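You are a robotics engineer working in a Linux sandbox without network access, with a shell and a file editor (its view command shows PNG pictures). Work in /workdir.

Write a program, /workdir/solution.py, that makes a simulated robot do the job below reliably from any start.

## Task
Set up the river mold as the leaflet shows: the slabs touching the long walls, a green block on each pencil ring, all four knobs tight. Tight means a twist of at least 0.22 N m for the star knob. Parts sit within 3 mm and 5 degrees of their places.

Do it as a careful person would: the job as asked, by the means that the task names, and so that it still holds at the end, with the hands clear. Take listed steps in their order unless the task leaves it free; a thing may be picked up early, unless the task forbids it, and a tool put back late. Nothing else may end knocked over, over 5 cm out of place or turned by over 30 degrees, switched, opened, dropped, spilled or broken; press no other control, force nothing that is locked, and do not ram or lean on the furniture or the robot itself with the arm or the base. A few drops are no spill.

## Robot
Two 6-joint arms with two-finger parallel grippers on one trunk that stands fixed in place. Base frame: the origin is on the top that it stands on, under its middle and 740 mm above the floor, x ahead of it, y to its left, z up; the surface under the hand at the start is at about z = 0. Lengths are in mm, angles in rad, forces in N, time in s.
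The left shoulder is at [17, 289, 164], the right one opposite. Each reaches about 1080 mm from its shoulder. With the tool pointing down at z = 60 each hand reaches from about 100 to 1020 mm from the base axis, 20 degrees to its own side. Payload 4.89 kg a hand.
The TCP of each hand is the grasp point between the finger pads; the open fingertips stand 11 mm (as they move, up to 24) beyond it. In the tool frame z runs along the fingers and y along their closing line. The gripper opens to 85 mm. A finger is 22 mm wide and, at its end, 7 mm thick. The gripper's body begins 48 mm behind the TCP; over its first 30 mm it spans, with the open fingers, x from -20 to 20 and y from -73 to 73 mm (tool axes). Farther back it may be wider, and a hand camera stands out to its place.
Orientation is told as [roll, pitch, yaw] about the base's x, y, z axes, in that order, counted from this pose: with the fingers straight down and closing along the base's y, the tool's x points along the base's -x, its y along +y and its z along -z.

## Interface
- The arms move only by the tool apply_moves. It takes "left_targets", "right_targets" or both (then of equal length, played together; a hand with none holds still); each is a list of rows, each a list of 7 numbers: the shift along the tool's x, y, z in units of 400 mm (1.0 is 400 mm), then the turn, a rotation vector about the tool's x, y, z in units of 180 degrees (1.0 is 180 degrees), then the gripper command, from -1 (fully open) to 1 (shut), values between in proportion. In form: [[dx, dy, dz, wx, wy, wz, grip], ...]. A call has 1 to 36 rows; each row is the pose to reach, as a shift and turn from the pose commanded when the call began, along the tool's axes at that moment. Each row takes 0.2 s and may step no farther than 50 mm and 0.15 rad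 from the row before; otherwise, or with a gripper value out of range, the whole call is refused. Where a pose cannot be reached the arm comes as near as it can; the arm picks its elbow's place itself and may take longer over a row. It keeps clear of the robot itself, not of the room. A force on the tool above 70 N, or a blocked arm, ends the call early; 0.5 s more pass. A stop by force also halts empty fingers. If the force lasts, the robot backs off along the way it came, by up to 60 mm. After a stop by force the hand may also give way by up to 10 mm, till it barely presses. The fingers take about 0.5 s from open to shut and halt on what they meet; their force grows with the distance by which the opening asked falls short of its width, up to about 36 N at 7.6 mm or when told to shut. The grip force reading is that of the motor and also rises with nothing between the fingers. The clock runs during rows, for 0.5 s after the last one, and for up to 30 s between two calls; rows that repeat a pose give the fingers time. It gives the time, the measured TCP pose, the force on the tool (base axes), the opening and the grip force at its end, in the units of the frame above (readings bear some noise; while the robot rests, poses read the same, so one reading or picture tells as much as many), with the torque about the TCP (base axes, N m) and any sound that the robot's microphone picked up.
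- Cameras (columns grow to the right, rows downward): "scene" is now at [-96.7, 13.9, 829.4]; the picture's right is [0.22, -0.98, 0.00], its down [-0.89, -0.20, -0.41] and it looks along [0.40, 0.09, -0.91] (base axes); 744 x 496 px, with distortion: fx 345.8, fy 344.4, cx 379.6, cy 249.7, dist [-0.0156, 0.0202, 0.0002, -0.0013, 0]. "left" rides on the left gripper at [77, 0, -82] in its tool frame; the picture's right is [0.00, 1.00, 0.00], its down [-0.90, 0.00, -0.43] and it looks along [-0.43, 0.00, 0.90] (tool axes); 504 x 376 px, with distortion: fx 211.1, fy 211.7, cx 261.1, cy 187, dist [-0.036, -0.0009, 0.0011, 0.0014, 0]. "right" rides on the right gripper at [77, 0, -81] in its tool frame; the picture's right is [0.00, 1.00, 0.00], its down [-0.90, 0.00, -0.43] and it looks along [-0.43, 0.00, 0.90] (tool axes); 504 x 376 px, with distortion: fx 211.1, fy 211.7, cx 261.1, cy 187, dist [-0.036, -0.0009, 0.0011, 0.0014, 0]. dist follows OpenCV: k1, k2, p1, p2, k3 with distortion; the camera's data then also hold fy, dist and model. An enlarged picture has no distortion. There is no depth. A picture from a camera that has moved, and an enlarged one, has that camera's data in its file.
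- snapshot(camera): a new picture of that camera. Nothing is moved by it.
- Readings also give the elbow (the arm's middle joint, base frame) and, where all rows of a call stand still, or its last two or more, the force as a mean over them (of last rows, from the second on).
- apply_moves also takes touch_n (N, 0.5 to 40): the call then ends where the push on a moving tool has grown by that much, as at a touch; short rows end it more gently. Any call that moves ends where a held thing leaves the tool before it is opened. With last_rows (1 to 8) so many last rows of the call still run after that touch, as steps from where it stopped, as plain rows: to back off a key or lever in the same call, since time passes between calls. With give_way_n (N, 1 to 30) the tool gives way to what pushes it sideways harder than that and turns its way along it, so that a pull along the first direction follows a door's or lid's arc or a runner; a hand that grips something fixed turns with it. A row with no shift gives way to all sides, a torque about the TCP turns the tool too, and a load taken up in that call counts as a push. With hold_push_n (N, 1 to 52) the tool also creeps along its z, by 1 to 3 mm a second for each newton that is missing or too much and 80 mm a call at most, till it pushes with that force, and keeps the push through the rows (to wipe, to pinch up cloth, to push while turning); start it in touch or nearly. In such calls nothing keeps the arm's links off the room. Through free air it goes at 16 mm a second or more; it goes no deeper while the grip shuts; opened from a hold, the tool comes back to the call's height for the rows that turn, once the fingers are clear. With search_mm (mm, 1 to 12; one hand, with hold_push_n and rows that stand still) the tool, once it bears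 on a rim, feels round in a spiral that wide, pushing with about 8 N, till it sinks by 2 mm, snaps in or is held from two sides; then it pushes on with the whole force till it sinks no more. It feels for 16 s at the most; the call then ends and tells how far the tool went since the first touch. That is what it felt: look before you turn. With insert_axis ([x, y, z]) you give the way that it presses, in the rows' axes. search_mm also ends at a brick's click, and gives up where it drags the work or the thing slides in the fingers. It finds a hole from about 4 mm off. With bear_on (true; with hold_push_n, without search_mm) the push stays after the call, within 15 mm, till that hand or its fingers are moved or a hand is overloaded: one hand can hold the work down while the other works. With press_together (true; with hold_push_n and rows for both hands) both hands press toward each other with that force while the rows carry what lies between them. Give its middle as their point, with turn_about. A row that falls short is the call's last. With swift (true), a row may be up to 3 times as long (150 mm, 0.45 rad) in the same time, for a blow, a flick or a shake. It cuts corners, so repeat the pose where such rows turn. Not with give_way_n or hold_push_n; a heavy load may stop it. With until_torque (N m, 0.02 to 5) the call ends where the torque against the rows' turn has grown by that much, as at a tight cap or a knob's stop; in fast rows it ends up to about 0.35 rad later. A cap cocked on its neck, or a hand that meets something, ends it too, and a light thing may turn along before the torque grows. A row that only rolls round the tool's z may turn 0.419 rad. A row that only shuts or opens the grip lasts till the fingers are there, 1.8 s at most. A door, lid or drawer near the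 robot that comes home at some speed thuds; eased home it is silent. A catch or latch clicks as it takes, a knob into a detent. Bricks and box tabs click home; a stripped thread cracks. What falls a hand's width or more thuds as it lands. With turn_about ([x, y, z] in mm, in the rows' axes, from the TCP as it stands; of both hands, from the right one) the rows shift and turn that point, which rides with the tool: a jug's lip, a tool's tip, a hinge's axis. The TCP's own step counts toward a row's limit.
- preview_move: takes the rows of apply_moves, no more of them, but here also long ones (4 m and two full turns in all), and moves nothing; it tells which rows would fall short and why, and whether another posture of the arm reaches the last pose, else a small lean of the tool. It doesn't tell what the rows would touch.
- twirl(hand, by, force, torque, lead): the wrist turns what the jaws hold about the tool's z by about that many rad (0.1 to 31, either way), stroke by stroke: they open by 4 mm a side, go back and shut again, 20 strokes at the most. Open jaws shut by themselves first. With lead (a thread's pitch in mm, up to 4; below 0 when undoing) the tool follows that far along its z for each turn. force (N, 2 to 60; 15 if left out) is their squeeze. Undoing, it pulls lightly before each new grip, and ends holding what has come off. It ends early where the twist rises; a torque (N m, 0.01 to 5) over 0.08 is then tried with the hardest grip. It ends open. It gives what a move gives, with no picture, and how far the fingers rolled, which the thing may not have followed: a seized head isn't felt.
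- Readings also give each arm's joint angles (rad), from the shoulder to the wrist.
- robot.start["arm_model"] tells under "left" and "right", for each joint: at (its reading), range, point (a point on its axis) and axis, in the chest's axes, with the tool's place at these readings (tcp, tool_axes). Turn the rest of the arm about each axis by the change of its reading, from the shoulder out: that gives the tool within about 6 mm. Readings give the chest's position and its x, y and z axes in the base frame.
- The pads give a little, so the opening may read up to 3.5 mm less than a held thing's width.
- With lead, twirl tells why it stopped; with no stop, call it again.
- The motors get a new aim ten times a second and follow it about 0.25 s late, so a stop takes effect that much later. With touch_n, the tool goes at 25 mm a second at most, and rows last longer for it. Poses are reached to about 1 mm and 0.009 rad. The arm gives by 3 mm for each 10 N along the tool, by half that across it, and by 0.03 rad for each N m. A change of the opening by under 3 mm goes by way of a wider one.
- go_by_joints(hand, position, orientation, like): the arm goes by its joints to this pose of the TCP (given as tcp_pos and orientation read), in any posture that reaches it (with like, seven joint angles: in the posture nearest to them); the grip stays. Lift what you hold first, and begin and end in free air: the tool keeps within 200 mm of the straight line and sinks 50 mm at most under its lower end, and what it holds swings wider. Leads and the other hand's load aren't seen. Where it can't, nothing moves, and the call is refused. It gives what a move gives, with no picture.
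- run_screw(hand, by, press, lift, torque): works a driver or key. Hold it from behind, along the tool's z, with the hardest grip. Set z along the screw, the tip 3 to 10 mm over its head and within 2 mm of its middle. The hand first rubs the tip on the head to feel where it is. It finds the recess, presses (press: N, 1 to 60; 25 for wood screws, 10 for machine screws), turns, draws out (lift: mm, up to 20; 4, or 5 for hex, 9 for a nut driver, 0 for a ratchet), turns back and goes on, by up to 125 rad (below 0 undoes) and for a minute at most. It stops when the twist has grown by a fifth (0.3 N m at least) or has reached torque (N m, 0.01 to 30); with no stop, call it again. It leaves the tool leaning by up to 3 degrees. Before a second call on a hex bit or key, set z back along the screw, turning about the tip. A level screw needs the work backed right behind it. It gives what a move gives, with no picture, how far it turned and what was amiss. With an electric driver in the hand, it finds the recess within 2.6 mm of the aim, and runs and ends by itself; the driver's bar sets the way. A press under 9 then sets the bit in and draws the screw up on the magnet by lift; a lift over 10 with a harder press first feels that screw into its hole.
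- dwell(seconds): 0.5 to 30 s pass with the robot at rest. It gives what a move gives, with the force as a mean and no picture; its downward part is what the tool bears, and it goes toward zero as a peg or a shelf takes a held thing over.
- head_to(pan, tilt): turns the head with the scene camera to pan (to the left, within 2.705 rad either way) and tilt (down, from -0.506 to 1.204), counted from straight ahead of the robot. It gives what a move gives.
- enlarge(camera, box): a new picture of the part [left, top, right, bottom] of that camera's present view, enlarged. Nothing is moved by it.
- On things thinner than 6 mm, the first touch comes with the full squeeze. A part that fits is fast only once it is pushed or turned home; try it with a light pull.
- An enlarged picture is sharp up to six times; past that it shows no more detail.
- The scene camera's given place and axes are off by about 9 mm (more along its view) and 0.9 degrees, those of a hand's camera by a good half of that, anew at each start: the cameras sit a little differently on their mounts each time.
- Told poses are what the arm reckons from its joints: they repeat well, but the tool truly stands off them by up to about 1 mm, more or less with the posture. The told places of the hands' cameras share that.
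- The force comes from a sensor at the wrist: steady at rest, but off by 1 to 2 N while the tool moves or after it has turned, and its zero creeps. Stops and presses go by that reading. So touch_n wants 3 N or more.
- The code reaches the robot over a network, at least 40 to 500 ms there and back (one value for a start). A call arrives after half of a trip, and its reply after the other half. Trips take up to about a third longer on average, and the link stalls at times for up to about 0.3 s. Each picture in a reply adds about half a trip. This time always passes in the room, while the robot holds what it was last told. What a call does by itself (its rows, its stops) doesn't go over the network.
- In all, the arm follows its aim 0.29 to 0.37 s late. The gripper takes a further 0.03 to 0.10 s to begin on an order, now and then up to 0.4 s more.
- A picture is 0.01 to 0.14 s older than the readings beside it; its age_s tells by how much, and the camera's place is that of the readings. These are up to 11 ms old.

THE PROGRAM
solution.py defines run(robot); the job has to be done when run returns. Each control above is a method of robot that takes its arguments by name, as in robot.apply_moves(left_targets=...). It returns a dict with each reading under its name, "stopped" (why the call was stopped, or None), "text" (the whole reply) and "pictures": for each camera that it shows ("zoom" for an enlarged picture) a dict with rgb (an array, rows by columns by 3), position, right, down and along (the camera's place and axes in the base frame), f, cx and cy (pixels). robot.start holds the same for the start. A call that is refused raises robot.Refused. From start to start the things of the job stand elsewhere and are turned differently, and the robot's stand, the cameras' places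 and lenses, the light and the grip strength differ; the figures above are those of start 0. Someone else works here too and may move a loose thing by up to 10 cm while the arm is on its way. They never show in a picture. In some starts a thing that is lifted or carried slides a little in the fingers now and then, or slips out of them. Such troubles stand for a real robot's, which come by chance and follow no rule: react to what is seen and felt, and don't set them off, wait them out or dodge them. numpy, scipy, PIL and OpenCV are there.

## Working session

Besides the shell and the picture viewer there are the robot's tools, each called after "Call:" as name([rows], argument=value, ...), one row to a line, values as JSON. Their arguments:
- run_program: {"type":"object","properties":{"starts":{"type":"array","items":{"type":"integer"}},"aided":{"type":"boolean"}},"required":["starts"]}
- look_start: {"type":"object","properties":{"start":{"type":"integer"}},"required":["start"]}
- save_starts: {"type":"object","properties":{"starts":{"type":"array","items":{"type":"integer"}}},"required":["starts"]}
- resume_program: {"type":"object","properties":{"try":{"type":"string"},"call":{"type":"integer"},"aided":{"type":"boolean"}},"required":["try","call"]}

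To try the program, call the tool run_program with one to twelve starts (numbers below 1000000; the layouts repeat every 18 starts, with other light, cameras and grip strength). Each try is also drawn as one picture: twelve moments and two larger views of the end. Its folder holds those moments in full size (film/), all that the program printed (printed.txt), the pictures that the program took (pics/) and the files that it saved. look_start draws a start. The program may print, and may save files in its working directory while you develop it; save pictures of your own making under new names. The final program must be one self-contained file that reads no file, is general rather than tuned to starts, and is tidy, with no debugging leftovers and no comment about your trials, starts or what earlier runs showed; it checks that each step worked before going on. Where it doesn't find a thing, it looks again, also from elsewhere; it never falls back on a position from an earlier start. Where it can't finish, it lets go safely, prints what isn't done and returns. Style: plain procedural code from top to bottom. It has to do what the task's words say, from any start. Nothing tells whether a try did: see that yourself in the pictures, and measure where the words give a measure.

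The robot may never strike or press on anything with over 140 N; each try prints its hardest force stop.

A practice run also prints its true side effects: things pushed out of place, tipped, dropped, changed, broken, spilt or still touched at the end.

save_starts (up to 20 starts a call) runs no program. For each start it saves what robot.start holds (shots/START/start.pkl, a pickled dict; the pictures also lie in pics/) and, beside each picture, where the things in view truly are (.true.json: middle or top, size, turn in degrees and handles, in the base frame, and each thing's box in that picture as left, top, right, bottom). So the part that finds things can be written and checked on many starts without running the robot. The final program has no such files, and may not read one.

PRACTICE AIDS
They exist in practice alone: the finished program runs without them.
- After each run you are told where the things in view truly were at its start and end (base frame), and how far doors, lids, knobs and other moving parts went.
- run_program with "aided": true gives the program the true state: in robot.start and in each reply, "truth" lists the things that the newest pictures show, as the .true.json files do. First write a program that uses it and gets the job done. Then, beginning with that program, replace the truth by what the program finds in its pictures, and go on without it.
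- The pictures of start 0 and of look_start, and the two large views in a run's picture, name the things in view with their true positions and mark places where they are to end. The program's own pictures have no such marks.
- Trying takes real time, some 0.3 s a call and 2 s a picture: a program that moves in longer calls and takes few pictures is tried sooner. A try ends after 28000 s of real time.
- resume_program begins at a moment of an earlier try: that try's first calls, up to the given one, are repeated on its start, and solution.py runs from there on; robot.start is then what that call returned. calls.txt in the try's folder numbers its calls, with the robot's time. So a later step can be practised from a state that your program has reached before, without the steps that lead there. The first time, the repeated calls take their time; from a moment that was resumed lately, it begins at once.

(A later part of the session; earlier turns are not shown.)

Call:
run_program(starts=[64,65,66,67,68,69,70,71,72,73,74,75], aided=true)

```text
start 64: the program ran to its end; ended at 2233 s after 1094 calls; force stops 0; side effects: none; picture: runs/025_start64/film.png
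truly, at the start (base frame, mm): walnut slab middle [358.0, 307.0, 10.0], turned 0.0 degrees; long wall middle [483.0, 477.0, 22.0], turned 2.0 degrees; short wall middle [161.0, 77.0, 22.0], turned 13.0 degrees; clamp bar middle [454.0, -275.0, 7.0], turned 91.0 degrees; walnut slab middle [350.0, 396.0, 10.0], turned -5.0 degrees; short wall middle [520.0, -172.0, 22.0], turned -113.0 degrees; clamp bar middle [538.0, -386.0, 7.0], turned -125.0 degrees; hold-down block middle [536.0, -91.0, 12.0], turned 109.0 degrees; hold-down block middle [310.0, -381.0, 12.0], turned 94.0 degrees; hold-down block middle [244.0, -319.0, 12.0], turned -85.0 degrees; star knob middle [47.0, -220.0, 10.0], turned 41.0 degrees; star knob middle [185.0, -87.0, 10.0], turned -74.0 degrees; star knob middle [390.0, -140.0, 10.0], turned -178.0 degrees; star knob middle [266.0, -202.0, 10.0], turned -152.0 degrees; leaflet middle [633.0, 165.0, 133.0], turned -95.0 degrees
truly, at the end (base frame, mm): walnut slab middle [412.0, 92.0, 28.0], turned -90.0 degrees; long wall middle [454.0, 91.0, 40.0], turned -90.0 degrees; short wall middle [368.0, -46.0, 40.0], turned 90.0 degrees; clamp bar middle [368.0, 160.0, 69.0], turned 90.0 degrees; walnut slab middle [324.0, 89.0, 28.0], turned 90.0 degrees; long wall middle [282.0, 90.0, 40.0], turned 90.0 degrees; short wall middle [369.0, 227.0, 40.0], turned -90.0 degrees; clamp bar middle [368.0, 20.0, 69.0], turned -90.0 degrees; hold-down block middle [422.0, 23.0, 50.0], turned -12.0 degrees; hold-down block middle [314.0, 19.0, 50.0], turned -169.0 degrees; hold-down block middle [421.0, 162.0, 50.0], turned -24.0 degrees; hold-down block middle [314.0, 159.0, 50.0], turned -114.0 degrees; star knob middle [283.0, 20.0, 93.0],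 turned -163.0 degrees; star knob middle [453.0, 160.0, 93.0], turned -74.0 degrees; star knob middle [369.0, -137.0, 18.0], turned 180.0 degrees; star knob middle [283.0, 160.0, 93.0], turned 118.0 degrees
truly, parts that move: brown mailer right inner wall turns from 90 (shut) to 0 (open) degrees: 0 at the start, 0 to 0 on the way, 0 at the end; brown mailer right front ear turns from 90 (shut) to 0 (open) degrees: -0 at the start, -0 to -0 on the way, -0 at the end
<string>:1: UserWarning: Gimbal lock detected. Setting third angle to zero since it is not possible to uniquely determine all angles.
real 3563 cpu 515 pictures 499 MB 396
Not in place: knob
Setback: no knob is to be found
Setback: no knob is to be found
Setback: no knob is to be found
Setback: no knob is to be found
Setback: no knob is to be found
Setback: no knob is to be found
Setback: no knob is to be found
Setback: the knob isn't where it was
Setback: no knob is to be found
Setback: the knob isn't where it was
Setback: no k

start 65: the program ran to its end; ended at 3003 s after 1280 calls; force stops 0; side effects: none; picture: runs/025_start65/film.png
truly, at the start (base frame, mm): walnut slab middle [353.0, 314.0, 10.0], turned 3.0 degrees; long wall middle [375.0, 474.0, 22.0], turned 0.0 degrees; short wall middle [430.0, -110.0, 22.0], turned -93.0 degrees; clamp bar middle [385.0, -256.0, 7.0], turned -86.0 degrees; walnut slab middle [395.0, 410.0, 10.0], turned 0.0 degrees; long wall middle [419.0, 565.0, 22.0], turned 15.0 degrees; short wall middle [400.0, -196.0, 22.0], turned -90.0 degrees; clamp bar middle [450.0, -395.0, 7.0], turned 132.0 degrees; hold-down block middle [239.0, -287.0, 12.0], turned 34.0 degrees; hold-down block middle [151.0, 1.0, 12.0], turned 6.0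 degrees; hold-down block middle [103.0, -219.0, 12.0], turned 37.0 degrees; hold-down block middle [420.0, -154.0, 12.0], turned 171.0 degrees; star knob middle [276.0, -131.0, 10.0], turned -77.0 degrees; star knob middle [89.0, -32.0, 10.0], turned 38.0 degrees; star knob middle [309.0, -347.0, 10.0], turned 103.0 degrees; leaflet middle [632.0, 113.0, 133.0], turned -92.0 degrees
truly, at the end (base frame, mm): walnut slab middle [412.0, 91.0, 28.0], turned -90.0 degrees; long wall middle [454.0, 90.0, 40.0], turned -90.0 degrees; short wall middle [369.0, 227.0, 40.0], turned -90.0 degrees; clamp bar middle [368.0, 20.0, 69.0], turned 90.0 degrees; walnut slab middle [324.0, 89.0, 28.0], turned 90.0 degrees; long wall middle [282.0, 90.0, 40.0], turned -90.0 degrees; short wall middle [369.0, -46.0, 40.0], turned -90.0 degrees; clamp bar middle [367.0, 160.0, 69.0], turned 90.0 degrees; hold-down block middle [421.0, 21.0, 50.0], turned -10.0 degrees; hold-down block middle [315.0, 158.0, 50.0], turned 43.0 degrees; hold-down block middle [421.0, 161.0, 50.0], turned 120.0 degrees; hold-down block middle [315.0, 20.0, 50.0], turned 170.0 degrees; star knob middle [453.0, 20.0, 93.0], turned 17.0 degrees; star knob middle [283.0, 20.0, 93.0], turned 65.0 degrees; star knob middle [283.0, 160.0, 93.0], turned 115.0 degrees; star knob middle [453.0, 160.0, 93.0], turned -62.0 degrees
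truly, parts that move: brown mailer right inner wall turns from 90 (shut) to 0 (open) degrees: 0 at the start, 0 to 0 on the way, 0 at the end; brown mailer right wall top turns from 90 (shut) to 0 (open) degrees: 0 at the start, 0 to 0 on the way, 0 at the end
<string>:1: UserWarning: Gimbal lock detected. Setting third angle to zero since it is not possible to uniquely determine all angles.
<string>:1: UserWarning: Gimbal lock detected. Setting third angle to zero since it is not possible to uniquely determine all angles.
<string>:1: UserWarning: Gimbal lock detected. Setting third angle to zero since it is not possible to uniquely determine all angles.
<string>:1: UserWarning: Gimbal lock detected. Setting third angle to zero since it is not possible to uniquely determine all angles.
<string>:1: UserWarning: Gimbal lock detected. Setting third angle to zero since it is not possible to uniquely determine all angles.
real 4572 cpu 640 pictures 547 MB 449
The mold is set up.
Setback: no knob is to be found
Setback: the knob isn't where it was
Setback: the knob isn't where it was
Setback: the left hand stopped on its way: out of reach
Setback: no knob is to be found
Setback: a knob was hemmed in
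Setback: the knob isn't where it was
Setback: the knob isn't where it was
Setback: the knob isn't where it was
Setback

start 66: the program ran to its end; ended at 1368 s after 662 calls; force stops 0; side effects: none; picture: runs/025_start66/film.png
truly, at the start (base frame, mm): walnut slab middle [237.0, 313.0, 10.0], turned 177.0 degrees; long wall middle [429.0, 497.0, 22.0], turned 0.0 degrees; short wall middle [430.0, -142.0, 22.0], turned -69.0 degrees; clamp bar middle [417.0, -275.0, 7.0], turned -97.0 degrees; walnut slab middle [347.0, 410.0, 10.0], turned 4.0 degrees; short wall middle [525.0, -216.0, 22.0], turned -83.0 degrees; clamp bar middle [485.0, -405.0, 7.0], turned 108.0 degrees; hold-down block middle [160.0, 48.0, 12.0], turned -47.0 degrees; hold-down block middle [171.0, -253.0, 12.0], turned 135.0 degrees; hold-down block middle [314.0, -142.0, 12.0], turned -69.0 degrees; hold-down block middle [261.0, -308.0, 12.0], turned -175.0 degrees; star knob middle [250.0, -431.0, 10.0], turned 53.0 degrees; star knob middle [45.0, -133.0, 10.0], turned -174.0 degrees; star knob middle [152.0, -160.0, 10.0], turned -143.0 degrees; star knob middle [21.0, -224.0, 10.0], turned -37.0 degrees; leaflet middle [647.0, 208.0, 133.0], turned -91.0 degrees
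truly, at the end (base frame, mm): walnut slab middle [324.0, 89.0, 28.0], turned 90.0 degrees; long wall middle [454.0, 90.0, 40.0], turned -90.0 degrees; short wall middle [369.0, -46.0, 40.0], turned -90.0 degrees; clamp bar middle [369.0, 161.0, 69.0], turned -90.0 degrees; walnut slab middle [412.0, 92.0, 28.0], turned -90.0 degrees; long wall middle [282.0, 90.0, 40.0], turned 90.0 degrees; short wall middle [368.0, 227.0, 40.0], turned -90.0 degrees; clamp bar middle [368.0, 20.0, 69.0], turned 90.0 degrees; hold-down block middle [314.0, 158.0, 50.0], turned 9.0 degrees; hold-down block middle [315.0, 19.0, 50.0], turned 67.0 degrees; hold-down block middle [422.0, 161.0, 50.0], turned -27.0 degrees; hold-down block middle [423.0, 22.0, 50.0], turned -129.0 degrees; star knob middle [453.0, 160.0, 93.0], turned 14.0 degrees; star knob middle [283.0, 20.0, 93.0], turned 135.0 degrees; star knob middle [283.0, 160.0, 93.0], turned -139.0 degrees; star knob middle [453.0, 20.0, 93.0], turned -88.0 degrees
<string>:1: UserWarning: Gimbal lock detected. Setting third angle to zero since it is not possible to uniquely determine all angles.
<string>:1: UserWarning: Gimbal lock detected. Setting third angle to zero since it is not possible to uniquely determine all angles.
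<string>:1: UserWarning: Gimbal lock detected. Setting third angle to zero since it is not possible to uniquely determine all angles.
<string>:1: UserWarning: Gimbal lock detected. Setting third angle to zero since it is not possible to uniquely determine all angles.
<string>:1: UserWarning: Gimbal lock detected. Setting third angle to zero since it is not possible to uniquely determine all angles.
real 2042 cpu 209 pictures 269 MB 444
The mold is set up.
Setback: the right hand stopped on its way: let go on purpose
Setback: the right hand stopped on its way: let go on purpose
Setback: the right hand stopped on its way: let go on purpose
Setback: the right hand stopped on its way: let go on purpose
Setback: the slab isn't where it was
Setback: the slab has slid in the fingers
Setback: the ri

start 67: the program ran to its end; ended at 2653 s after 1101 calls; force stops 0; side effects: none; picture: runs/025_start67/film.png
truly, at the start (base frame, mm): walnut slab middle [345.0, 314.0, 10.0], turned 4.0 degrees; long wall middle [342.0, 480.0, 22.0], turned 2.0 degrees; short wall middle [473.0, -424.0, 22.0], turned -103.0 degrees; clamp bar middle [384.0, -273.0, 7.0], turned 76.0 degrees; walnut slab middle [422.0, 411.0, 10.0], turned 2.0 degrees; long wall middle [323.0, 601.0, 22.0], turned -6.0 degrees; short wall middle [427.0, -114.0, 22.0], turned 114.0 degrees; clamp bar middle [367.0, -355.0, 7.0], turned 94.0 degrees; hold-down block middle [142.0, -66.0, 12.0], turned -42.0 degrees; hold-down block middle [145.0, 2.0, 12.0], turned 51.0 degrees; hold-down block middle [474.0, -192.0, 12.0], turned 144.0 degrees; hold-down block middle [273.0, -183.0, 12.0], turned -77.0 degrees; star knob middle [96.0, -264.0, 10.0], turned -29.0 degrees; star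 knob middle [238.0, -111.0, 10.0], turned -66.0 degrees; star knob middle [176.0, -176.0, 10.0], turned 42.0 degrees; star knob middle [320.0, -430.0, 10.0], turned 7.0 degrees
truly, at the end (base frame, mm): walnut slab middle [412.0, 92.0, 28.0], turned -90.0 degrees; long wall middle [282.0, 90.0, 40.0], turned -90.0 degrees; short wall middle [368.0, 227.0, 40.0], turned -90.0 degrees; clamp bar middle [368.0, 20.0, 69.0], turned 90.0 degrees; walnut slab middle [324.0, 89.0, 28.0], turned 90.0 degrees; long wall middle [454.0, 90.0, 40.0], turned 90.0 degrees; short wall middle [369.0, -46.0, 40.0], turned 90.0 degrees; clamp bar middle [368.0, 160.0, 69.0], turned 90.0 degrees; hold-down block middle [422.0, 162.0, 50.0], turned -56.0 degrees; hold-down block middle [422.0, 22.0, 50.0], turned 49.0 degrees; hold-down block middle [313.0, 159.0, 50.0], turned 150.0 degrees; hold-down block middle [315.0, 19.0, 50.0], turned -69.0 degrees; star knob middle [453.0, 160.0, 93.0], turned -119.0 degrees; star knob middle [446.0, -250.0, 18.0], turned 180.0 degrees; star knob middle [283.0, 160.0, 93.0], turned -16.0 degrees; star knob middle [357.0, -252.0, 18.0], turned -1.0 degrees
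<string>:1: UserWarning: Gimbal lock detected. Setting third angle to zero since it is not possible to uniquely determine all angles.
<string>:1: UserWarning: Gimbal lock detected. Setting third angle to zero since it is not possible to uniquely determine all angles.
<string>:1: UserWarning: Gimbal lock detected. Setting third angle to zero since it is not possible to uniquely determine all angles.
real 4017 cpu 495 pictures 432 MB 463
Not in place: knob, knob
Setback: the knob isn't where it was
Setback: the right hand stopped on its way: out of reach
Setback: the right hand stopped on its way: let go on purpose
Setback: the right hand stopped on its way: let go on purpose
Setback: the right hand stopped on its way: let go on purpose
Setback: the right hand stopped on its way: let go on pur

start 68: the program ran to its end; ended at 1685 s after 619 calls; force stops 0; side effects: none; picture: runs/025_start68/film.png
truly, at the start (base frame, mm): walnut slab middle [370.0, 259.0, 10.0], turned -1.0 degrees; long wall middle [369.0, 426.0, 22.0], turned 0.0 degrees; short wall middle [440.0, -172.0, 22.0], turned -96.0 degrees; clamp bar middle [426.0, -314.0, 7.0], turned -90.0 degrees; walnut slab middle [333.0, 356.0, 10.0], turned -1.0 degrees; long wall middle [367.0, 565.0, 22.0], turned 142.0 degrees; short wall middle [453.0, -240.0, 22.0], turned -112.0 degrees; clamp bar middle [637.0, -378.0, 7.0], turned 7.0 degrees; hold-down block middle [189.0, -41.0, 12.0], turned -63.0 degrees; hold-down block middle [383.0, -425.0, 12.0], turned -45.0 degrees; hold-down block middle [133.0, -97.0, 12.0], turned 33.0 degrees; hold-down block middle [259.0, -154.0, 12.0], turned -3.0 degrees; star knob middle [155.0, -353.0, 10.0], turned -7.0 degrees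; star knob middle [178.0, -195.0, 10.0], turned 177.0 degrees; star knob middle [445.0, -414.0, 10.0], turned 54.0 degrees; star knob middle [261.0, -319.0, 10.0], turned 68.0 degrees
truly, at the end (base frame, mm): walnut slab middle [370.0, 259.0, 10.0], turned -1.0 degrees; long wall middle [283.0, 40.0, 40.0], turned -90.0 degrees; short wall middle [369.0, 177.0, 40.0], turned -90.0 degrees; clamp bar middle [426.0, -314.0, 7.0], turned -90.0 degrees; walnut slab middle [333.0, 356.0, 10.0], turned -1.0 degrees; long wall middle [454.0, 40.0, 40.0], turned -90.0 degrees; short wall middle [381.0, -102.0, 64.0], turned -90.0 degrees; clamp bar middle [637.0, -378.0, 7.0], turned 7.0 degrees; hold-down block middle [189.0, -41.0, 12.0], turned -63.0 degrees; hold-down block middle [383.0, -425.0, 12.0], turned -45.0 degrees; hold-down block middle [133.0, -97.0, 12.0], turned 33.0 degrees; hold-down block middle [259.0, -154.0, 12.0], turned -3.0 degrees; star knob middle [178.0, -195.0, 10.0], turned 177.0 degrees; star knob middle [445.0, -414.0, 10.0], turned 54.0 degrees; star knob middle [261.0, -319.0, 10.0], turned 68.0 degrees; address label middle [306.0, 782.0, 75.0], turned -90.0 degrees
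real 2555 cpu 426 pictures 329 MB 415
Not in place: short wall, slab, slab, block, block, block, block, bar, bar, knob, knob, knob, knob
Setback: given up
Setback: given up
Setback: given up
Setback: given up
Setback: given up
Setback: given up
Setback: given up
Setback: given up
Setback: given up
Setback: no short wall is to be found
Setback: no short wall is to be found
Setback: no short wall is

start 69: the program ran to its end; ended at 1488 s after 666 calls; force stops 0; side effects: none; picture: runs/025_start69/film.png
truly, at the start (base frame, mm): walnut slab middle [297.0, 317.0, 10.0], turned -180.0 degrees; long wall middle [323.0, 493.0, 22.0], turned 8.0 degrees; short wall middle [532.0, -208.0, 22.0], turned -83.0 degrees; clamp bar middle [514.0, -306.0, 7.0], turned 83.0 degrees; walnut slab middle [275.0, 402.0, 10.0], turned -2.0 degrees; long wall middle [431.0, 584.0, 22.0], turned -168.0 degrees; short wall middle [291.0, -372.0, 22.0], turned 8.0 degrees; clamp bar middle [242.0, -143.0, 7.0], turned -88.0 degrees; hold-down block middle [236.0, 100.0, 12.0], turned 167.0 degrees; hold-down block middle [184.0, -273.0, 12.0], turned 10.0 degrees; hold-down block middle [411.0, -392.0, 12.0], turned -113.0 degrees; hold-down block middle [316.0, -246.0, 12.0], turned 86.0 degrees; star knob middle [257.0, -212.0, 10.0], turned -8.0 degrees; star knob middle [397.0, -181.0, 10.0], turned -34.0 degrees; star knob middle [160.0, 49.0, 10.0], turned -67.0 degrees; star knob middle [172.0, -337.0, 10.0], turned 81.0 degrees
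truly, at the end (base frame, mm): walnut slab middle [324.0, 89.0, 28.0], turned 90.0 degrees; long wall middle [454.0, 90.0, 40.0], turned -90.0 degrees; short wall middle [369.0, 226.0, 40.0], turned -90.0 degrees; clamp bar middle [368.0, 161.0, 69.0], turned 90.0 degrees; walnut slab middle [412.0, 91.0, 28.0], turned -90.0 degrees; long wall middle [282.0, 90.0, 40.0], turned 90.0 degrees; short wall middle [369.0, -46.0, 40.0], turned 90.0 degrees; clamp bar middle [368.0, 21.0, 69.0], turned -90.0 degrees; hold-down block middle [422.0, 161.0, 50.0], turned -5.0 degrees; hold-down block middle [422.0, 22.0, 50.0], turned -34.0 degrees; hold-down block middle [315.0, 18.0, 50.0], turned -111.0 degrees; hold-down block middle [314.0, 157.0, 50.0], turned 98.0 degrees; star knob middle [283.0, 160.0, 93.0], turned 16.0 degrees; star knob middle [283.0, 20.0, 93.0], turned 13.0 degrees; star knob middle [58.0, 74.0, 18.0], turned -108.0 degrees; star knob middle [453.0, 160.0, 93.0], turned 15.0 degrees
<string>:1: UserWarning: Gimbal lock detected. Setting third angle to zero since it is not possible to uniquely determine all angles.
real 2329 cpu 258 pictures 260 MB 568
Not in place: knob
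Setback: a knob was hemmed in
Setback: a knob was hemmed in
Setback: a knob was hemmed in
Setback: a knob was hemmed in
Setback: a knob was hemmed in
Setback: a knob was hemmed in
Setback: a knob was hemmed in
Setback: a knob was hemmed in
Setback: a knob was hemmed in
Setback: a knob was hemmed in
Setback: a knob was hemmed in
Setback: a kn

start 70: the program ran to its end; ended at 3013 s after 1301 calls; force stops 0; side effects: none; picture: runs/025_start70/film.png
truly, at the start (base frame, mm): walnut slab middle [331.0, 309.0, 10.0], turned 4.0 degrees; long wall middle [363.0, 475.0, 22.0], turned 4.0 degrees; short wall middle [368.0, -168.0, 22.0], turned -97.0 degrees; clamp bar middle [514.0, -229.0, 7.0], turned -89.0 degrees; walnut slab middle [373.0, 400.0, 10.0], turned 0.0 degrees; long wall middle [337.0, 550.0, 22.0], turned -176.0 degrees; short wall middle [510.0, -274.0, 22.0], turned 88.0 degrees; clamp bar middle [535.0, -378.0, 7.0], turned -99.0 degrees; hold-down block middle [217.0, -293.0, 12.0], turned -139.0 degrees; hold-down block middle [102.0, -214.0, 12.0], turned -18.0 degrees; hold-down block middle [205.0, -33.0, 12.0], turned 111.0 degrees; hold-down block middle [501.0, -14.0, 12.0], turned 115.0 degrees; star knob middle [336.0, -294.0, 10.0], turned 97.0 degrees; star knob middle [313.0, -414.0, 10.0], turned -101.0 degrees; star knob middle [143.0, 34.0, 10.0], turned -109.0 degrees; star knob middle [243.0, -353.0, 10.0], turned 71.0 degrees
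truly, at the end (base frame, mm): walnut slab middle [324.0, 89.0, 28.0], turned 90.0 degrees; long wall middle [282.0, 90.0, 40.0], turned -90.0 degrees; short wall middle [369.0, -46.0, 40.0], turned 90.0 degrees; clamp bar middle [368.0, 160.0, 69.0], turned -90.0 degrees; walnut slab middle [412.0, 91.0, 28.0], turned -90.0 degrees; long wall middle [454.0, 90.0, 40.0], turned -90.0 degrees; short wall middle [368.0, 227.0, 40.0], turned 90.0 degrees; clamp bar middle [367.0, 20.0, 69.0], turned -90.0 degrees; hold-down block middle [422.0, 161.0, 50.0], turned -105.0 degrees; hold-down block middle [422.0, 22.0, 50.0], turned -82.0 degrees; hold-down block middle [314.0, 158.0, 50.0], turned 158.0 degrees; hold-down block middle [314.0, 19.0, 50.0], turned 27.0 degrees; star knob middle [426.0, -271.0, 18.0], turned -1.0 degrees; star knob middle [453.0, 160.0, 93.0], turned -163.0 degrees; star knob middle [283.0, 160.0, 93.0], turned -168.0 degrees; star knob middle [447.0, -199.0, 10.0], turned -128.0 degrees
<string>:1: UserWarning: Gimbal lock detected. Setting third angle to zero since it is not possible to uniquely determine all angles.
<string>:1: UserWarning: Gimbal lock detected. Setting third angle to zero since it is not possible to uniquely determine all angles.
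real 4534 cpu 612 pictures 522 MB 584
Not in place: knob, knob
Setback: a knob was hemmed in
Setback: the fingers met something on their way to the knob
Setback: the right hand stopped on its way: stopped in row 14 (right hand): the held thing left the tool; the commanded pose is now the measured one
Setback: the right hand stopped on its way: let go on purpose
Setback: the right hand stopped on i

start 71: the program ran to its end; ended at 1322 s after 691 calls; force stops 0; side effects: none; picture: runs/025_start71/film.png
truly, at the start (base frame, mm): walnut slab middle [365.0, 313.0, 10.0], turned 2.0 degrees; long wall middle [462.0, 480.0, 22.0], turned -8.0 degrees; short wall middle [458.0, -392.0, 22.0], turned 72.0 degrees; clamp bar middle [484.0, -210.0, 7.0], turned -110.0 degrees; walnut slab middle [314.0, 402.0, 10.0], turned 0.0 degrees; long wall middle [513.0, 582.0, 22.0], turned -15.0 degrees; short wall middle [186.0, -124.0, 22.0], turned -1.0 degrees; clamp bar middle [487.0, -312.0, 7.0], turned 80.0 degrees; hold-down block middle [234.0, 7.0, 12.0], turned -169.0 degrees; hold-down block middle [176.0, 127.0, 12.0], turned -17.0 degrees; hold-down block middle [110.0, -245.0, 12.0], turned 9.0 degrees; hold-down block middle [149.0, 72.0, 12.0], turned -79.0 degrees; star knob middle [263.0, -198.0, 10.0], turned -172.0 degrees; star knob middle [408.0, -120.0, 10.0], turned 53.0 degrees; star knob middle [542.0, -98.0, 10.0], turned 8.0 degrees; leaflet middle [644.0, 155.0, 133.0], turned -88.0 degrees
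truly, at the end (base frame, mm): walnut slab middle [324.0, 89.0, 28.0], turned 90.0 degrees; long wall middle [454.0, 90.0, 40.0], turned -90.0 degrees; short wall middle [369.0, 226.0, 40.0], turned 90.0 degrees; clamp bar middle [484.0, -210.0, 7.0], turned -110.0 degrees; walnut slab middle [412.0, 91.0, 28.0], turned -90.0 degrees; long wall middle [282.0, 90.0, 40.0], turned 90.0 degrees; short wall middle [369.0, -46.0, 40.0], turned 90.0 degrees; clamp bar middle [487.0, -312.0, 7.0], turned 80.0 degrees; hold-down block middle [315.0, 158.0, 50.0], turned -173.0 degrees; hold-down block middle [422.0, 22.0, 50.0], turned -172.0 degrees; hold-down block middle [315.0, 19.0, 50.0], turned -8.0 degrees; hold-down block middle [56.0, -51.0, 12.0], turned -77.0 degrees; star knob middle [263.0, -198.0, 10.0], turned -172.0 degrees; star knob middle [408.0, -120.0, 10.0], turned 53.0 degrees; star knob middle [542.0, -98.0, 10.0], turned 8.0 degrees; star knob middle [210.0, -312.0, 10.0], turned -126.0 degrees
real 2007 cpu 212 pictures 323 MB 477
Not in place: block, bar, bar, knob, knob, knob, knob
Setback: no block is to be found
Setback: no block is to be found
Setback: no block is to be found
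Setback: no block is to be found
Setback: no block is to be found
Setback: no block is to be found
Setback: no block is to be found
Setback: no block is to be found
Setback: no block is to be found
Setback: no

start 72: the program ran to its end; ended at 2450 s after 1063 calls; force stops 0; side effects: mould side1 was dropped, not set down; mould side0 was dropped, not set down; picture: runs/025_start72/film.png
truly, at the start (base frame, mm): walnut slab middle [390.0, 302.0, 10.0], turned 173.0 degrees; long wall middle [327.0, 514.0, 22.0], turned 5.0 degrees; short wall middle [519.0, -74.0, 22.0], turned -5.0 degrees; clamp bar middle [428.0, -290.0, 7.0], turned -87.0 degrees; walnut slab middle [404.0, 417.0, 10.0], turned -5.0 degrees; long wall middle [365.0, 621.0, 22.0], turned -160.0 degrees; short wall middle [225.0, -88.0, 22.0], turned 178.0 degrees; clamp bar middle [461.0, -228.0, 7.0], turned 94.0 degrees; hold-down block middle [196.0, 98.0, 12.0], turned 43.0 degrees; hold-down block middle [61.0, -174.0, 12.0], turned -98.0 degrees; hold-down block middle [147.0, -72.0, 12.0], turned 17.0 degrees; hold-down block middle [422.0, -127.0, 12.0], turned -45.0 degrees; star knob middle [418.0, -416.0, 10.0], turned -16.0 degrees; star knob middle [254.0, -344.0, 10.0], turned 71.0 degrees; star knob middle [609.0, -326.0, 10.0], turned 14.0 degrees; star knob middle [285.0, -165.0, 10.0], turned 122.0 degrees
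truly, at the end (base frame, mm): walnut slab middle [324.0, 89.0, 28.0], turned 90.0 degrees; long wall middle [282.0, 90.0, 40.0], turned -90.0 degrees; short wall middle [368.0, 226.0, 40.0], turned -90.0 degrees; clamp bar middle [367.0, 160.0, 69.0], turned -90.0 degrees; walnut slab middle [412.0, 91.0, 28.0], turned -90.0 degrees; long wall middle [454.0, 90.0, 40.0], turned -90.0 degrees; short wall middle [368.0, -46.0, 40.0], turned 90.0 degrees; clamp bar middle [368.0, 21.0, 69.0], turned 90.0 degrees; hold-down block middle [313.0, 158.0, 50.0], turned 52.0 degrees; hold-down block middle [421.0, 20.0, 50.0], turned -120.0 degrees; hold-down block middle [315.0, 19.0, 50.0], turned -39.0 degrees; hold-down block middle [421.0, 161.0, 50.0], turned -149.0 degrees; star knob middle [462.0, -199.0, 18.0], turned 166.0 degrees; star knob middle [283.0, 20.0, 93.0], turned 63.0 degrees; star knob middle [283.0, 160.0, 93.0], turned 16.0 degrees; star knob middle [453.0, 160.0, 93.0], turned 114.0 degrees
truly, parts that move: brown mailer right inner wall turns from 90 (shut) to 0 (open) degrees: 0 at the start, 0 to 0 on the way, 0 at the end
<string>:1: UserWarning: Gimbal lock detected. Setting third angle to zero since it is not possible to uniquely determine all angles.
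<string>:1: UserWarning: Gimbal lock detected. Setting third angle to zero since it is not possible to uniquely determine all angles.
real 3843 cpu 438 pictures 415 MB 456
Not in place: knob
Setback: the knob didn't come up with the hand
Setback: the right hand stopped on its way: stopped in row 7 (right hand): the held thing left the tool; the commanded pose is now the measured one
Setback: the knob didn't come up with the hand
Setback: the right hand stopped on its way: let go on purpose
Setback: the right hand stopped on its

start 73: the program ran to its end; ended at 1768 s after 804 calls; force stops 0; side effects: none; picture: runs/025_start73/film.png
truly, at the start (base frame, mm): walnut slab middle [392.0, 317.0, 10.0], turned 180.0 degrees; long wall middle [378.0, 582.0, 22.0], turned -171.0 degrees; short wall middle [366.0, -126.0, 22.0], turned -73.0 degrees; clamp bar middle [431.0, -441.0, 7.0], turned -86.0 degrees; walnut slab middle [336.0, 419.0, 10.0], turned -4.0 degrees; long wall middle [517.0, 507.0, 22.0], turned 173.0 degrees; short wall middle [202.0, -66.0, 22.0], turned -33.0 degrees; clamp bar middle [508.0, -351.0, 7.0], turned -111.0 degrees; hold-down block middle [279.0, -225.0, 12.0], turned -48.0 degrees; hold-down block middle [489.0, -176.0, 12.0], turned -33.0 degrees; hold-down block middle [222.0, 178.0, 12.0], turned -109.0 degrees; hold-down block middle [424.0, -194.0, 12.0], turned -179.0 degrees; star knob middle [84.0, -122.0, 10.0], turned -38.0 degrees; star knob middle [178.0, -272.0, 10.0], turned -122.0 degrees; star knob middle [289.0, -359.0, 10.0], turned -89.0 degrees; star knob middle [564.0, -182.0, 10.0], turned 22.0 degrees
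truly, at the end (base frame, mm): walnut slab middle [412.0, 92.0, 28.0], turned -90.0 degrees; long wall middle [282.0, 90.0, 40.0], turned 90.0 degrees; short wall middle [368.0, 227.0, 40.0], turned -90.0 degrees; clamp bar middle [368.0, 20.0, 69.0], turned -90.0 degrees; walnut slab middle [324.0, 89.0, 28.0], turned 90.0 degrees; long wall middle [454.0, 90.0, 40.0], turned -90.0 degrees; short wall middle [368.0, -46.0, 40.0], turned -90.0 degrees; clamp bar middle [369.0, 160.0, 69.0], turned -90.0 degrees; hold-down block middle [314.0, 159.0, 50.0], turned -43.0 degrees; hold-down block middle [422.0, 23.0, 50.0], turned -16.0 degrees; hold-down block middle [422.0, 162.0, 50.0], turned -104.0 degrees; hold-down block middle [315.0, 19.0, 50.0], turned -172.0 degrees; star knob middle [283.0, 20.0, 93.0], turned -15.0 degrees; star knob middle [453.0, 20.0, 93.0], turned 116.0 degrees; star knob middle [283.0, 160.0, 93.0], turned -88.0 degrees; star knob middle [453.0, 160.0, 93.0], turned 93.0 degrees
real 2768 cpu 363 pictures 377 MB 303
The mold is set up.
Setback: the right hand stopped on its way: let go on purpose
Setback: the bar isn't where it was
Setback: the right hand stopped on its way: let go on purpose
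Setback: no short wall is to be found
Setback: no short wall is to be found
Setback: no short wall is to be found
Setback: no short wall is to be found
Setback: the right hand stoppe

start 74: the program ran to its end; ended at 2380 s after 1022 calls; force stops 0; side effects: mould bar1 was dropped, not set down; mould bar0 was dropped, not set down; mould side0 was dropped, not set down; mould slab1 was dropped, not set down; picture: runs/025_start74/film.png
truly, at the start (base frame, mm): walnut slab middle [159.0, 273.0, 10.0], turned 17.0 degrees; long wall middle [425.0, 615.0, 22.0], turned 172.0 degrees; short wall middle [386.0, -98.0, 22.0], turned 79.0 degrees; clamp bar middle [552.0, -252.0, 7.0], turned -76.0 degrees; walnut slab middle [361.0, 394.0, 10.0], turned -1.0 degrees; long wall middle [514.0, 469.0, 22.0], turned 4.0 degrees; short wall middle [345.0, -186.0, 22.0], turned -103.0 degrees; clamp bar middle [349.0, -332.0, 7.0], turned -87.0 degrees; hold-down block middle [195.0, -25.0, 12.0], turned 63.0 degrees; hold-down block middle [231.0, 32.0, 12.0], turned 47.0 degrees; hold-down block middle [226.0, 93.0, 12.0], turned -164.0 degrees; hold-down block middle [492.0, -377.0, 12.0], turned -171.0 degrees; star knob middle [181.0, -94.0, 10.0], turned -148.0 degrees; star knob middle [398.0, -437.0, 10.0], turned 106.0 degrees; star knob middle [305.0, -262.0, 10.0], turned -56.0 degrees; star knob middle [151.0, -224.0, 10.0], turned -119.0 degrees
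truly, at the end (base frame, mm): walnut slab middle [324.0, 89.0, 28.0], turned 90.0 degrees; long wall middle [282.0, 90.0, 40.0], turned -90.0 degrees; short wall middle [368.0, 227.0, 40.0], turned 90.0 degrees; clamp bar middle [369.0, 161.0, 69.0], turned -90.0 degrees; walnut slab middle [412.0, 92.0, 28.0], turned -90.0 degrees; long wall middle [454.0, 90.0, 40.0], turned -90.0 degrees; short wall middle [369.0, -46.0, 40.0], turned 90.0 degrees; clamp bar middle [368.0, 20.0, 69.0], turned -90.0 degrees; hold-down block middle [314.0, 20.0, 50.0], turned -2.0 degrees; hold-down block middle [422.0, 22.0, 50.0], turned 144.0 degrees; hold-down block middle [314.0, 159.0, 50.0], turned -162.0 degrees; hold-down block middle [421.0, 162.0, 50.0], turned -154.0 degrees; star knob middle [453.0, 160.0, 93.0], turned -111.0 degrees; star knob middle [453.0, 20.0, 93.0], turned 43.0 degrees; star knob middle [283.0, 160.0, 93.0], turned -64.0 degrees; star knob middle [283.0, 20.0, 93.0], turned 167.0 degrees
<string>:1: UserWarning: Gimbal lock detected. Setting third angle to zero since it is not possible to uniquely determine all angles.
real 3676 cpu 424 pictures 415 MB 474
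The mold is set up.
Setback: no knob is to be found
Setback: the right hand stopped on its way: let go on purpose
Setback: the right hand stopped on its way: let go on purpose
Setback: the right hand stopped on its way: let go on purpose
Setback: the left hand stopped on its way: let go on purpose
Setback: the left hand stopped on its way: stopped in row 8 (le

start 75: the program ran to its end; ended at 2266 s after 1051 calls; force stops 0; side effects: none; picture: runs/025_start75/film.png
truly, at the start (base frame, mm): walnut slab middle [373.0, 310.0, 10.0], turned 0.0 degrees; long wall middle [457.0, 506.0, 22.0], turned 9.0 degrees; short wall middle [436.0, -133.0, 22.0], turned -86.0 degrees; clamp bar middle [471.0, -272.0, 7.0], turned -87.0 degrees; walnut slab middle [327.0, 404.0, 10.0], turned -172.0 degrees; long wall middle [380.0, 580.0, 22.0], turned -2.0 degrees; short wall middle [461.0, -203.0, 22.0], turned -104.0 degrees; clamp bar middle [178.0, -315.0, 7.0], turned 84.0 degrees; hold-down block middle [249.0, -413.0, 12.0], turned 163.0 degrees; hold-down block middle [499.0, 38.0, 12.0], turned -69.0 degrees; hold-down block middle [113.0, -142.0, 12.0], turned -19.0 degrees; hold-down block middle [223.0, -118.0, 12.0], turned -67.0 degrees; star knob middle [401.0, -407.0, 10.0], turned 149.0 degrees; star knob middle [328.0, -222.0, 10.0], turned -169.0 degrees; star knob middle [579.0, -338.0, 10.0], turned 78.0 degrees; star knob middle [165.0, -56.0, 10.0], turned 44.0 degrees
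truly, at the end (base frame, mm): walnut slab middle [412.0, 92.0, 28.0], turned -90.0 degrees; long wall middle [454.0, 90.0, 40.0], turned -90.0 degrees; short wall middle [369.0, -46.0, 40.0], turned -90.0 degrees; clamp bar middle [369.0, 160.0, 69.0], turned -90.0 degrees; walnut slab middle [324.0, 89.0, 28.0], turned 90.0 degrees; long wall middle [282.0, 90.0, 40.0], turned 90.0 degrees; short wall middle [368.0, 227.0, 40.0], turned -90.0 degrees; clamp bar middle [368.0, 20.0, 69.0], turned 90.0 degrees; hold-down block middle [422.0, 162.0, 50.0], turned 154.0 degrees; hold-down block middle [315.0, 159.0, 50.0], turned -61.0 degrees; hold-down block middle [422.0, 21.0, 50.0], turned 9.0 degrees; hold-down block middle [315.0, 19.0, 50.0], turned -155.0 degrees; star knob middle [283.0, 20.0, 93.0], turned 116.0 degrees; star knob middle [283.0, 160.0, 93.0], turned -167.0 degrees; star knob middle [453.0, 160.0, 93.0], turned 15.0 degrees; star knob middle [355.0, -267.0, 10.0], turned -122.0 degrees
<string>:1: UserWarning: Gimbal lock detected. Setting third angle to zero since it is not possible to uniquely determine all angles.
<string>:1: UserWarning: Gimbal lock detected. Setting third angle to zero since it is not possible to uniquely determine all angles.
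<string>:1: UserWarning: Gimbal lock detected. Setting third angle to zero since it is not possible to uniquely determine all angles.
<string>:1: UserWarning: Gimbal lock detected. Setting third angle to zero since it is not possible to uniquely determine all angles.
<string>:1: UserWarning: Gimbal lock detected. Setting third angle to zero since it is not possible to uniquely determine all angles.
real 3646 cpu 500 pictures 419 MB 485
Not in place: knob
Setback: the right hand stopped on its way: let go on purpose
Setback: the right hand stopped on its way: let go on purpose
Setback: the right hand stopped on its way: let go on purpose
Setback: the left hand stopped on its way: let go on purpose
Setback: the left hand stopped on its way: let go on purpose
Setback: the right hand stopped on
```

```bash
cd /workdir; for r in 72 74 73 66; do echo $r $(grep -E "^TIP|left the tool" runs/025_start$r/log.txt | grep -v '^   ' | sed -E 's/\[.*//; s/Setback.*row/ROW/; s/\(.*//' | tr '\n' ';'); done; for r in 64 67 72 75; do ./ev 025_start$r | grep  'knob\|==' | grep -v "^INSERT" | sed -E 's/ gap [0-9]+//; s/Setback: //; s/knob //' | cut -c1-90 | tail -42; done
```

```text
72 TIP long wall 5 ;TIP long wall 4 ;ROW 7 ;TIP long wall 4 ;TIP long wall 5 ;TIP short wall 4 ;TIP short wall 5 ;TIP block 6 ;TIP block 4 ;TIP knob 4 ;TIP knob 5 ;ROW 7 ;
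74 TIP long wall 5 ;TIP long wall 6 ;TIP slab 4 ;ROW 13 ;TIP block 4 ;TIP block 5 ;TIP block 5 ;TIP block 5 ;TIP bar 5 ;TIP bar 6 ;ROW 8 ;TIP bar 6 ;TIP knob 4 ;TIP knob 4 ;TIP knob 6 ;
73 TIP long wall 4 ;TIP long wall 5 ;TIP short wall 5 ;TIP bar 5 ;TIP knob 6 ;
66 TIP long wall 4 ;TIP long wall 4 ;TIP short wall 4 ;TIP block 5 ;TIP block 4 ;TIP bar 5 ;TIP bar 6 ;
EXAMINE 1 [443 -141 12 178 2 -33]
PICK right [443 -140 22 178 2 -33] grip [9 0 -6 180 -54 0] final False
PUT_DOWN [371 -151 18 -91 -90 0]
EXAMINE 1 [368 -137 18 106 -90 164]
PICK right [392 -213 0 0 0 -2] grip [-0 0 26 0 0 51] final True
PICK right [47 -220 0 0 -0 -48] grip [1 3 27 0 -17 -102] final True
PICK right [369 -147 18 95 -90 177] grip [12 0 12 180 -54 0] final False
the isn't where it was
EXAMINE 0 [446 -26 18 -32 90 146]
no is to be found
EXAMINE 1 [369 -137 18 94 -90 175]
PICK right [368 -147 18 109 -90 162] grip [12 0 12 180 -54 0] final False
the isn't where it was
EXAMINE 1 [575 691 18 -4 90 86]
no is to be found
EXAMINE 0 [302 675 56]
no is to be found
EXAMINE 0 [-47 472 18]
no is to be found
EXAMINE 1 [368 -137 18 79 -90 -168]
PICK right [368 -147 18 94 -90 176] grip [12 0 12 180 -54 0] final False
the isn't where it was
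EXAMINE 0 [320 683 40]
no is to be found
EXAMINE 1 [368 -137 18 54 -90 -143]
PICK right [369 -147 18 69 -90 -153] grip [12 0 12 180 -54 0] final False
the isn't where it was
EXAMINE 0 [304 216 18 -7 -90 -175]
no is to be found
EXAMINE 0 [360 206 18 -175 -90 162]
no is to be found
EXAMINE 0 [467 180 25 142 87 141]
no is to be found
EXAMINE 0 [470 177 18 8 90 -4]
no is to be found
EXAMINE 0 [308 206 17 169 -74 -170]
no is to be found
EXAMINE 0 [266 13 18 11 -90 -12]
no is to be found
EXAMINE 0 [301 235 16 -153 76 119]
no is to be found
Stopped: a can't be put in its place
PUT_DOWN [356 -240 18 91 90 0]
EXAMINE 1 [356 -255 9 0 -0 126]
PICK right [426 -249 19 -180 0 -60] grip [-8 3 -6 -180 -54 154] final False
PUT_DOWN [356 -160 19 180 0 88]
EXAMINE 0 [468 -51 19 0 -78 -176]
EXAMINE 1 [354 -159 9 -180 0 -64]
PICK right [355 -159 19 -180 0 -64] grip [-5 7 -6 -180 -54 128] final False
PUT_DOWN [392 -160 19 180 0 88]
EXAMINE 1 [356 -256 9 180 0 -73]
EXAMINE 1 [392 -159 9 180 0 -119]
PICK right [392 -159 19 180 0 -119] grip [1 -9 -6 180 -54 -77] final False
PUT_DOWN [374 -178 19 -180 0 -135]
EXAMINE 1 [355 -250 18 74 90 -15]
EXAMINE 1 [374 -177 11 179 0 -33]
PICK right [374 -177 21 179 0 -33] grip [8 3 -6 180 -54 25] final False
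PUT_DOWN [446 -178 19 180 0 -45]
EXAMINE 1 [355 -251 18 94 90 3]
EXAMINE 1 [447 -177 9 -180 0 54]
PICK right [448 -177 19 -180 0 55] grip [-2 8 -6 -180 -54 102] final False
PUT_DOWN [446 -142 19 180 0 21]
EXAMINE 1 [445 -142 12 179 0 175]
PICK right [445 -142 21 179 0 175] grip [-6 -6 -6 -180 -54 -128] final False
PUT_DOWN [464 -268 19 180 0 -1]
EXAMINE 1 [464 -269 9 -180 0 101]
PICK right [463 -268 19 -180 0 100] grip [8 -4 -6 180 -54 -25] final False
the isn't where it was
EXAMINE 1 [443 -329 12 -178 0 102]
PICK right [444 -328 21 -178 0 102] grip [6 2 -8 -180 35 -154] final False
PUT_DOWN [428 -232 19 180 0 110]
EXAMINE 1 [427 -234 9 180 0 -43]
PICK right [427 -234 19 180 0 -43] grip [-1 -9 -6 -180 -54 -102] final False
PUT_DOWN [356 -160 19 -180 0 -157]
EXAMINE 1 [355 -160 9 -180 0 -156]
PICK right [355 -160 19 180 0 -156] grip [-1 -9 -6 -180 -54 -102] final False
PUT_DOWN [374 -160 19 -180 0 -157]
EXAMINE 1 [373 -159 9 -180 0 -156]
PICK right [374 -160 19 180 0 -156] grip [-6 -6 -6 -180 -54 -128] final False
PUT_DOWN [392 -142 19 180 0 155]
EXAMINE 1 [393 -141 9 180 0 -52]
PICK right [394 -142 19 -180 0 -52] grip [9 0 -6 180 -54 0] final False
PUT_DOWN [446 -240 18 89 -90 0]
Stopped: a can't be put in its place
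PICK right [373 -214 21 -178 -2 -157] grip [-8 -4 -6 -180 -54 -154] final False
PUT_DOWN [392 -252 19 -180 0 -90]
EXAMINE 1 [392 -253 12 -178 1 115]
PICK right [392 -252 22 -178 1 114] grip [-5 7 -6 -180 -54 128] final False
PUT_DOWN [356 -180 19 180 0 65]
EXAMINE 1 [355 -178 12 179 0 117]
PICK right [355 -177 21 179 0 117] grip [-5 7 -6 -180 -54 128] final False
PUT_DOWN [356 -144 19 180 0 65]
EXAMINE 1 [355 -142 11 -179 0 -140]
PICK right [355 -141 21 -179 0 -140] grip [-6 -6 -6 -180 -54 -128] final False
PUT_DOWN [338 -234 19 -180 0 -68]
EXAMINE 1 [337 -234 11 178 0 -70]
PICK right [337 -234 21 178 0 -70] grip [1 -9 -6 180 -54 -77] final False
PUT_DOWN [410 -198 19 -180 0 -135]
EXAMINE 1 [360 -223 12 179 0 -124]
PICK right [360 -223 21 179 0 -124] grip [-6 -6 -6 -180 -54 -128] final False
PUT_DOWN [374 -144 19 180 0 155]
EXAMINE 1 [374 -143 9 -180 0 -153]
PICK right [375 -143 19 -180 0 -153] grip [-6 -6 -6 -180 -54 -128] final False
PUT_DOWN [356 -270 19 -180 0 -68]
EXAMINE 1 [355 -269 9 -180 0 -121]
PICK right [355 -269 19 180 0 -122] grip [-8 -4 -6 -180 -54 -154] final False
PUT_DOWN [464 -234 19 -180 0 -90]
EXAMINE 1 [464 -234 9 -180 0 -142]
PICK right [464 -233 19 -180 0 -142] grip [-8 3 -6 -180 -54 154] final False
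PUT_DOWN [464 -144 19 180 0 65]
EXAMINE 1 [462 -143 9 -180 0 -37]
PICK right [463 -143 19 -180 0 -37] grip [8 3 -6 180 -54 25] final False
PUT_DOWN [464 -252 19 180 0 88]
EXAMINE 1 [463 -251 9 180 0 -67]
PICK right [463 -251 19 180 0 -67] grip [-8 3 -6 -180 -54 154] final False
the didn't come up with the hand
EXAMINE 1 [456 -244 11 -179 0 -162]
PICK right [456 -243 20 -179 0 -162] grip [-6 -6 -6 -180 -54 -128] final False
PUT_DOWN [464 -162 19 180 0 155]
EXAMINE 1 [464 -161 11 178 1 -50]
PICK right [465 -160 21 178 1 -50] grip [9 0 -6 180 -54 0] final False
PUT_DOWN [373 -153 18 -91 -90 0]
EXAMINE 1 [369 -141 18 162 90 -109]
PICK right [369 -150 18 159 90 -114] grip [-12 0 12 180 -54 180] final False
PUT_DOWN [442 -206 18 -67 90 0]
Stopped: a can't be put in its place
PICK right [409 -231 19 -180 0 -31] grip [8 -4 -6 180 -54 -25] final False
PUT_DOWN [462 -194 19 180 0 43]
EXAMINE 1 [460 -194 9 -180 0 -60]
PICK right [461 -194 19 -180 0 -60] grip [8 -4 -6 180 -54 -25] final False
PUT_DOWN [390 -158 19 -180 0 -90]
EXAMINE 1 [390 -157 9 180 0 -143]
PICK right [391 -157 19 180 0 -143] grip [-6 -6 -6 -180 -54 -128] final False
PUT_DOWN [372 -140 19 180 0 155]
EXAMINE 1 [373 -139 9 180 0 -52]
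PICK right [374 -139 19 180 0 -51] grip [8 -4 -6 180 -54 -25] final False
PUT_DOWN [462 -230 19 180 0 43]
EXAMINE 1 [460 -229 9 -180 0 -59]
PICK right [459 -230 19 -180 0 -59] grip [-8 3 -6 -180 -54 154] final False
PUT_DOWN [444 -158 19 180 0 88]
EXAMINE 1 [443 -157 9 -180 0 89]
PICK right [443 -157 19 -180 0 87] grip [-5 7 -6 -180 -54 128] final False
PUT_DOWN [372 -212 19 -180 0 -157]
EXAMINE 1 [370 -211 9 -180 0 -158]
PICK right [371 -212 19 180 0 -158] grip [-8 -4 -6 -180 -54 -154] final False
PUT_DOWN [426 -140 19 180 0 132]
EXAMINE 1 [425 -139 9 180 0 -174]
PICK right [425 -139 19 180 0 -174] grip [-8 -4 -6 -180 -54 -154] final False
PUT_DOWN [444 -230 19 -180 0 -90]
EXAMINE 1 [444 -230 9 180 0 114]
PICK right [444 -230 19 -180 0 114] grip [5 7 -6 -180 -54 51] final False
PUT_DOWN [372 -140 19 180 0 -23]
EXAMINE 1 [371 -139 12 179 1 27]
PICK right [372 -139 21 179 1 26] grip [5 7 -6 -180 -54 51] final False
PUT_DOWN [426 -176 19 180 0 -1]
EXAMINE 1 [425 -175 9 180 0 -154]
PICK right [425 -176 19 180 0 -155] grip [-6 -6 -6 -180 -54 -128] final False
PUT_DOWN [372 -230 19 -180 0 -68]
EXAMINE 1 [371 -230 9 -180 0 -120]
PICK right [372 -229 19 -180 0 -120] grip [-6 -6 -6 -180 -54 -128] final False
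PUT_DOWN [372 -230 19 -180 0 -68]
EXAMINE 1 [371 -230 9 180 0 85]
PICK right [371 -229 19 -180 0 84] grip [2 8 -6 -180 -54 77] final False
PUT_DOWN [426 -266 19 -180 0 -157]
EXAMINE 1 [426 -266 9 -180 0 -54]
PICK right [425 -267 19 -180 0 -54] grip [-8 3 -6 -180 -54 154] final False
PUT_DOWN [354 -266 19 -180 0 -135]
Stopped: a can't be put in its place
```

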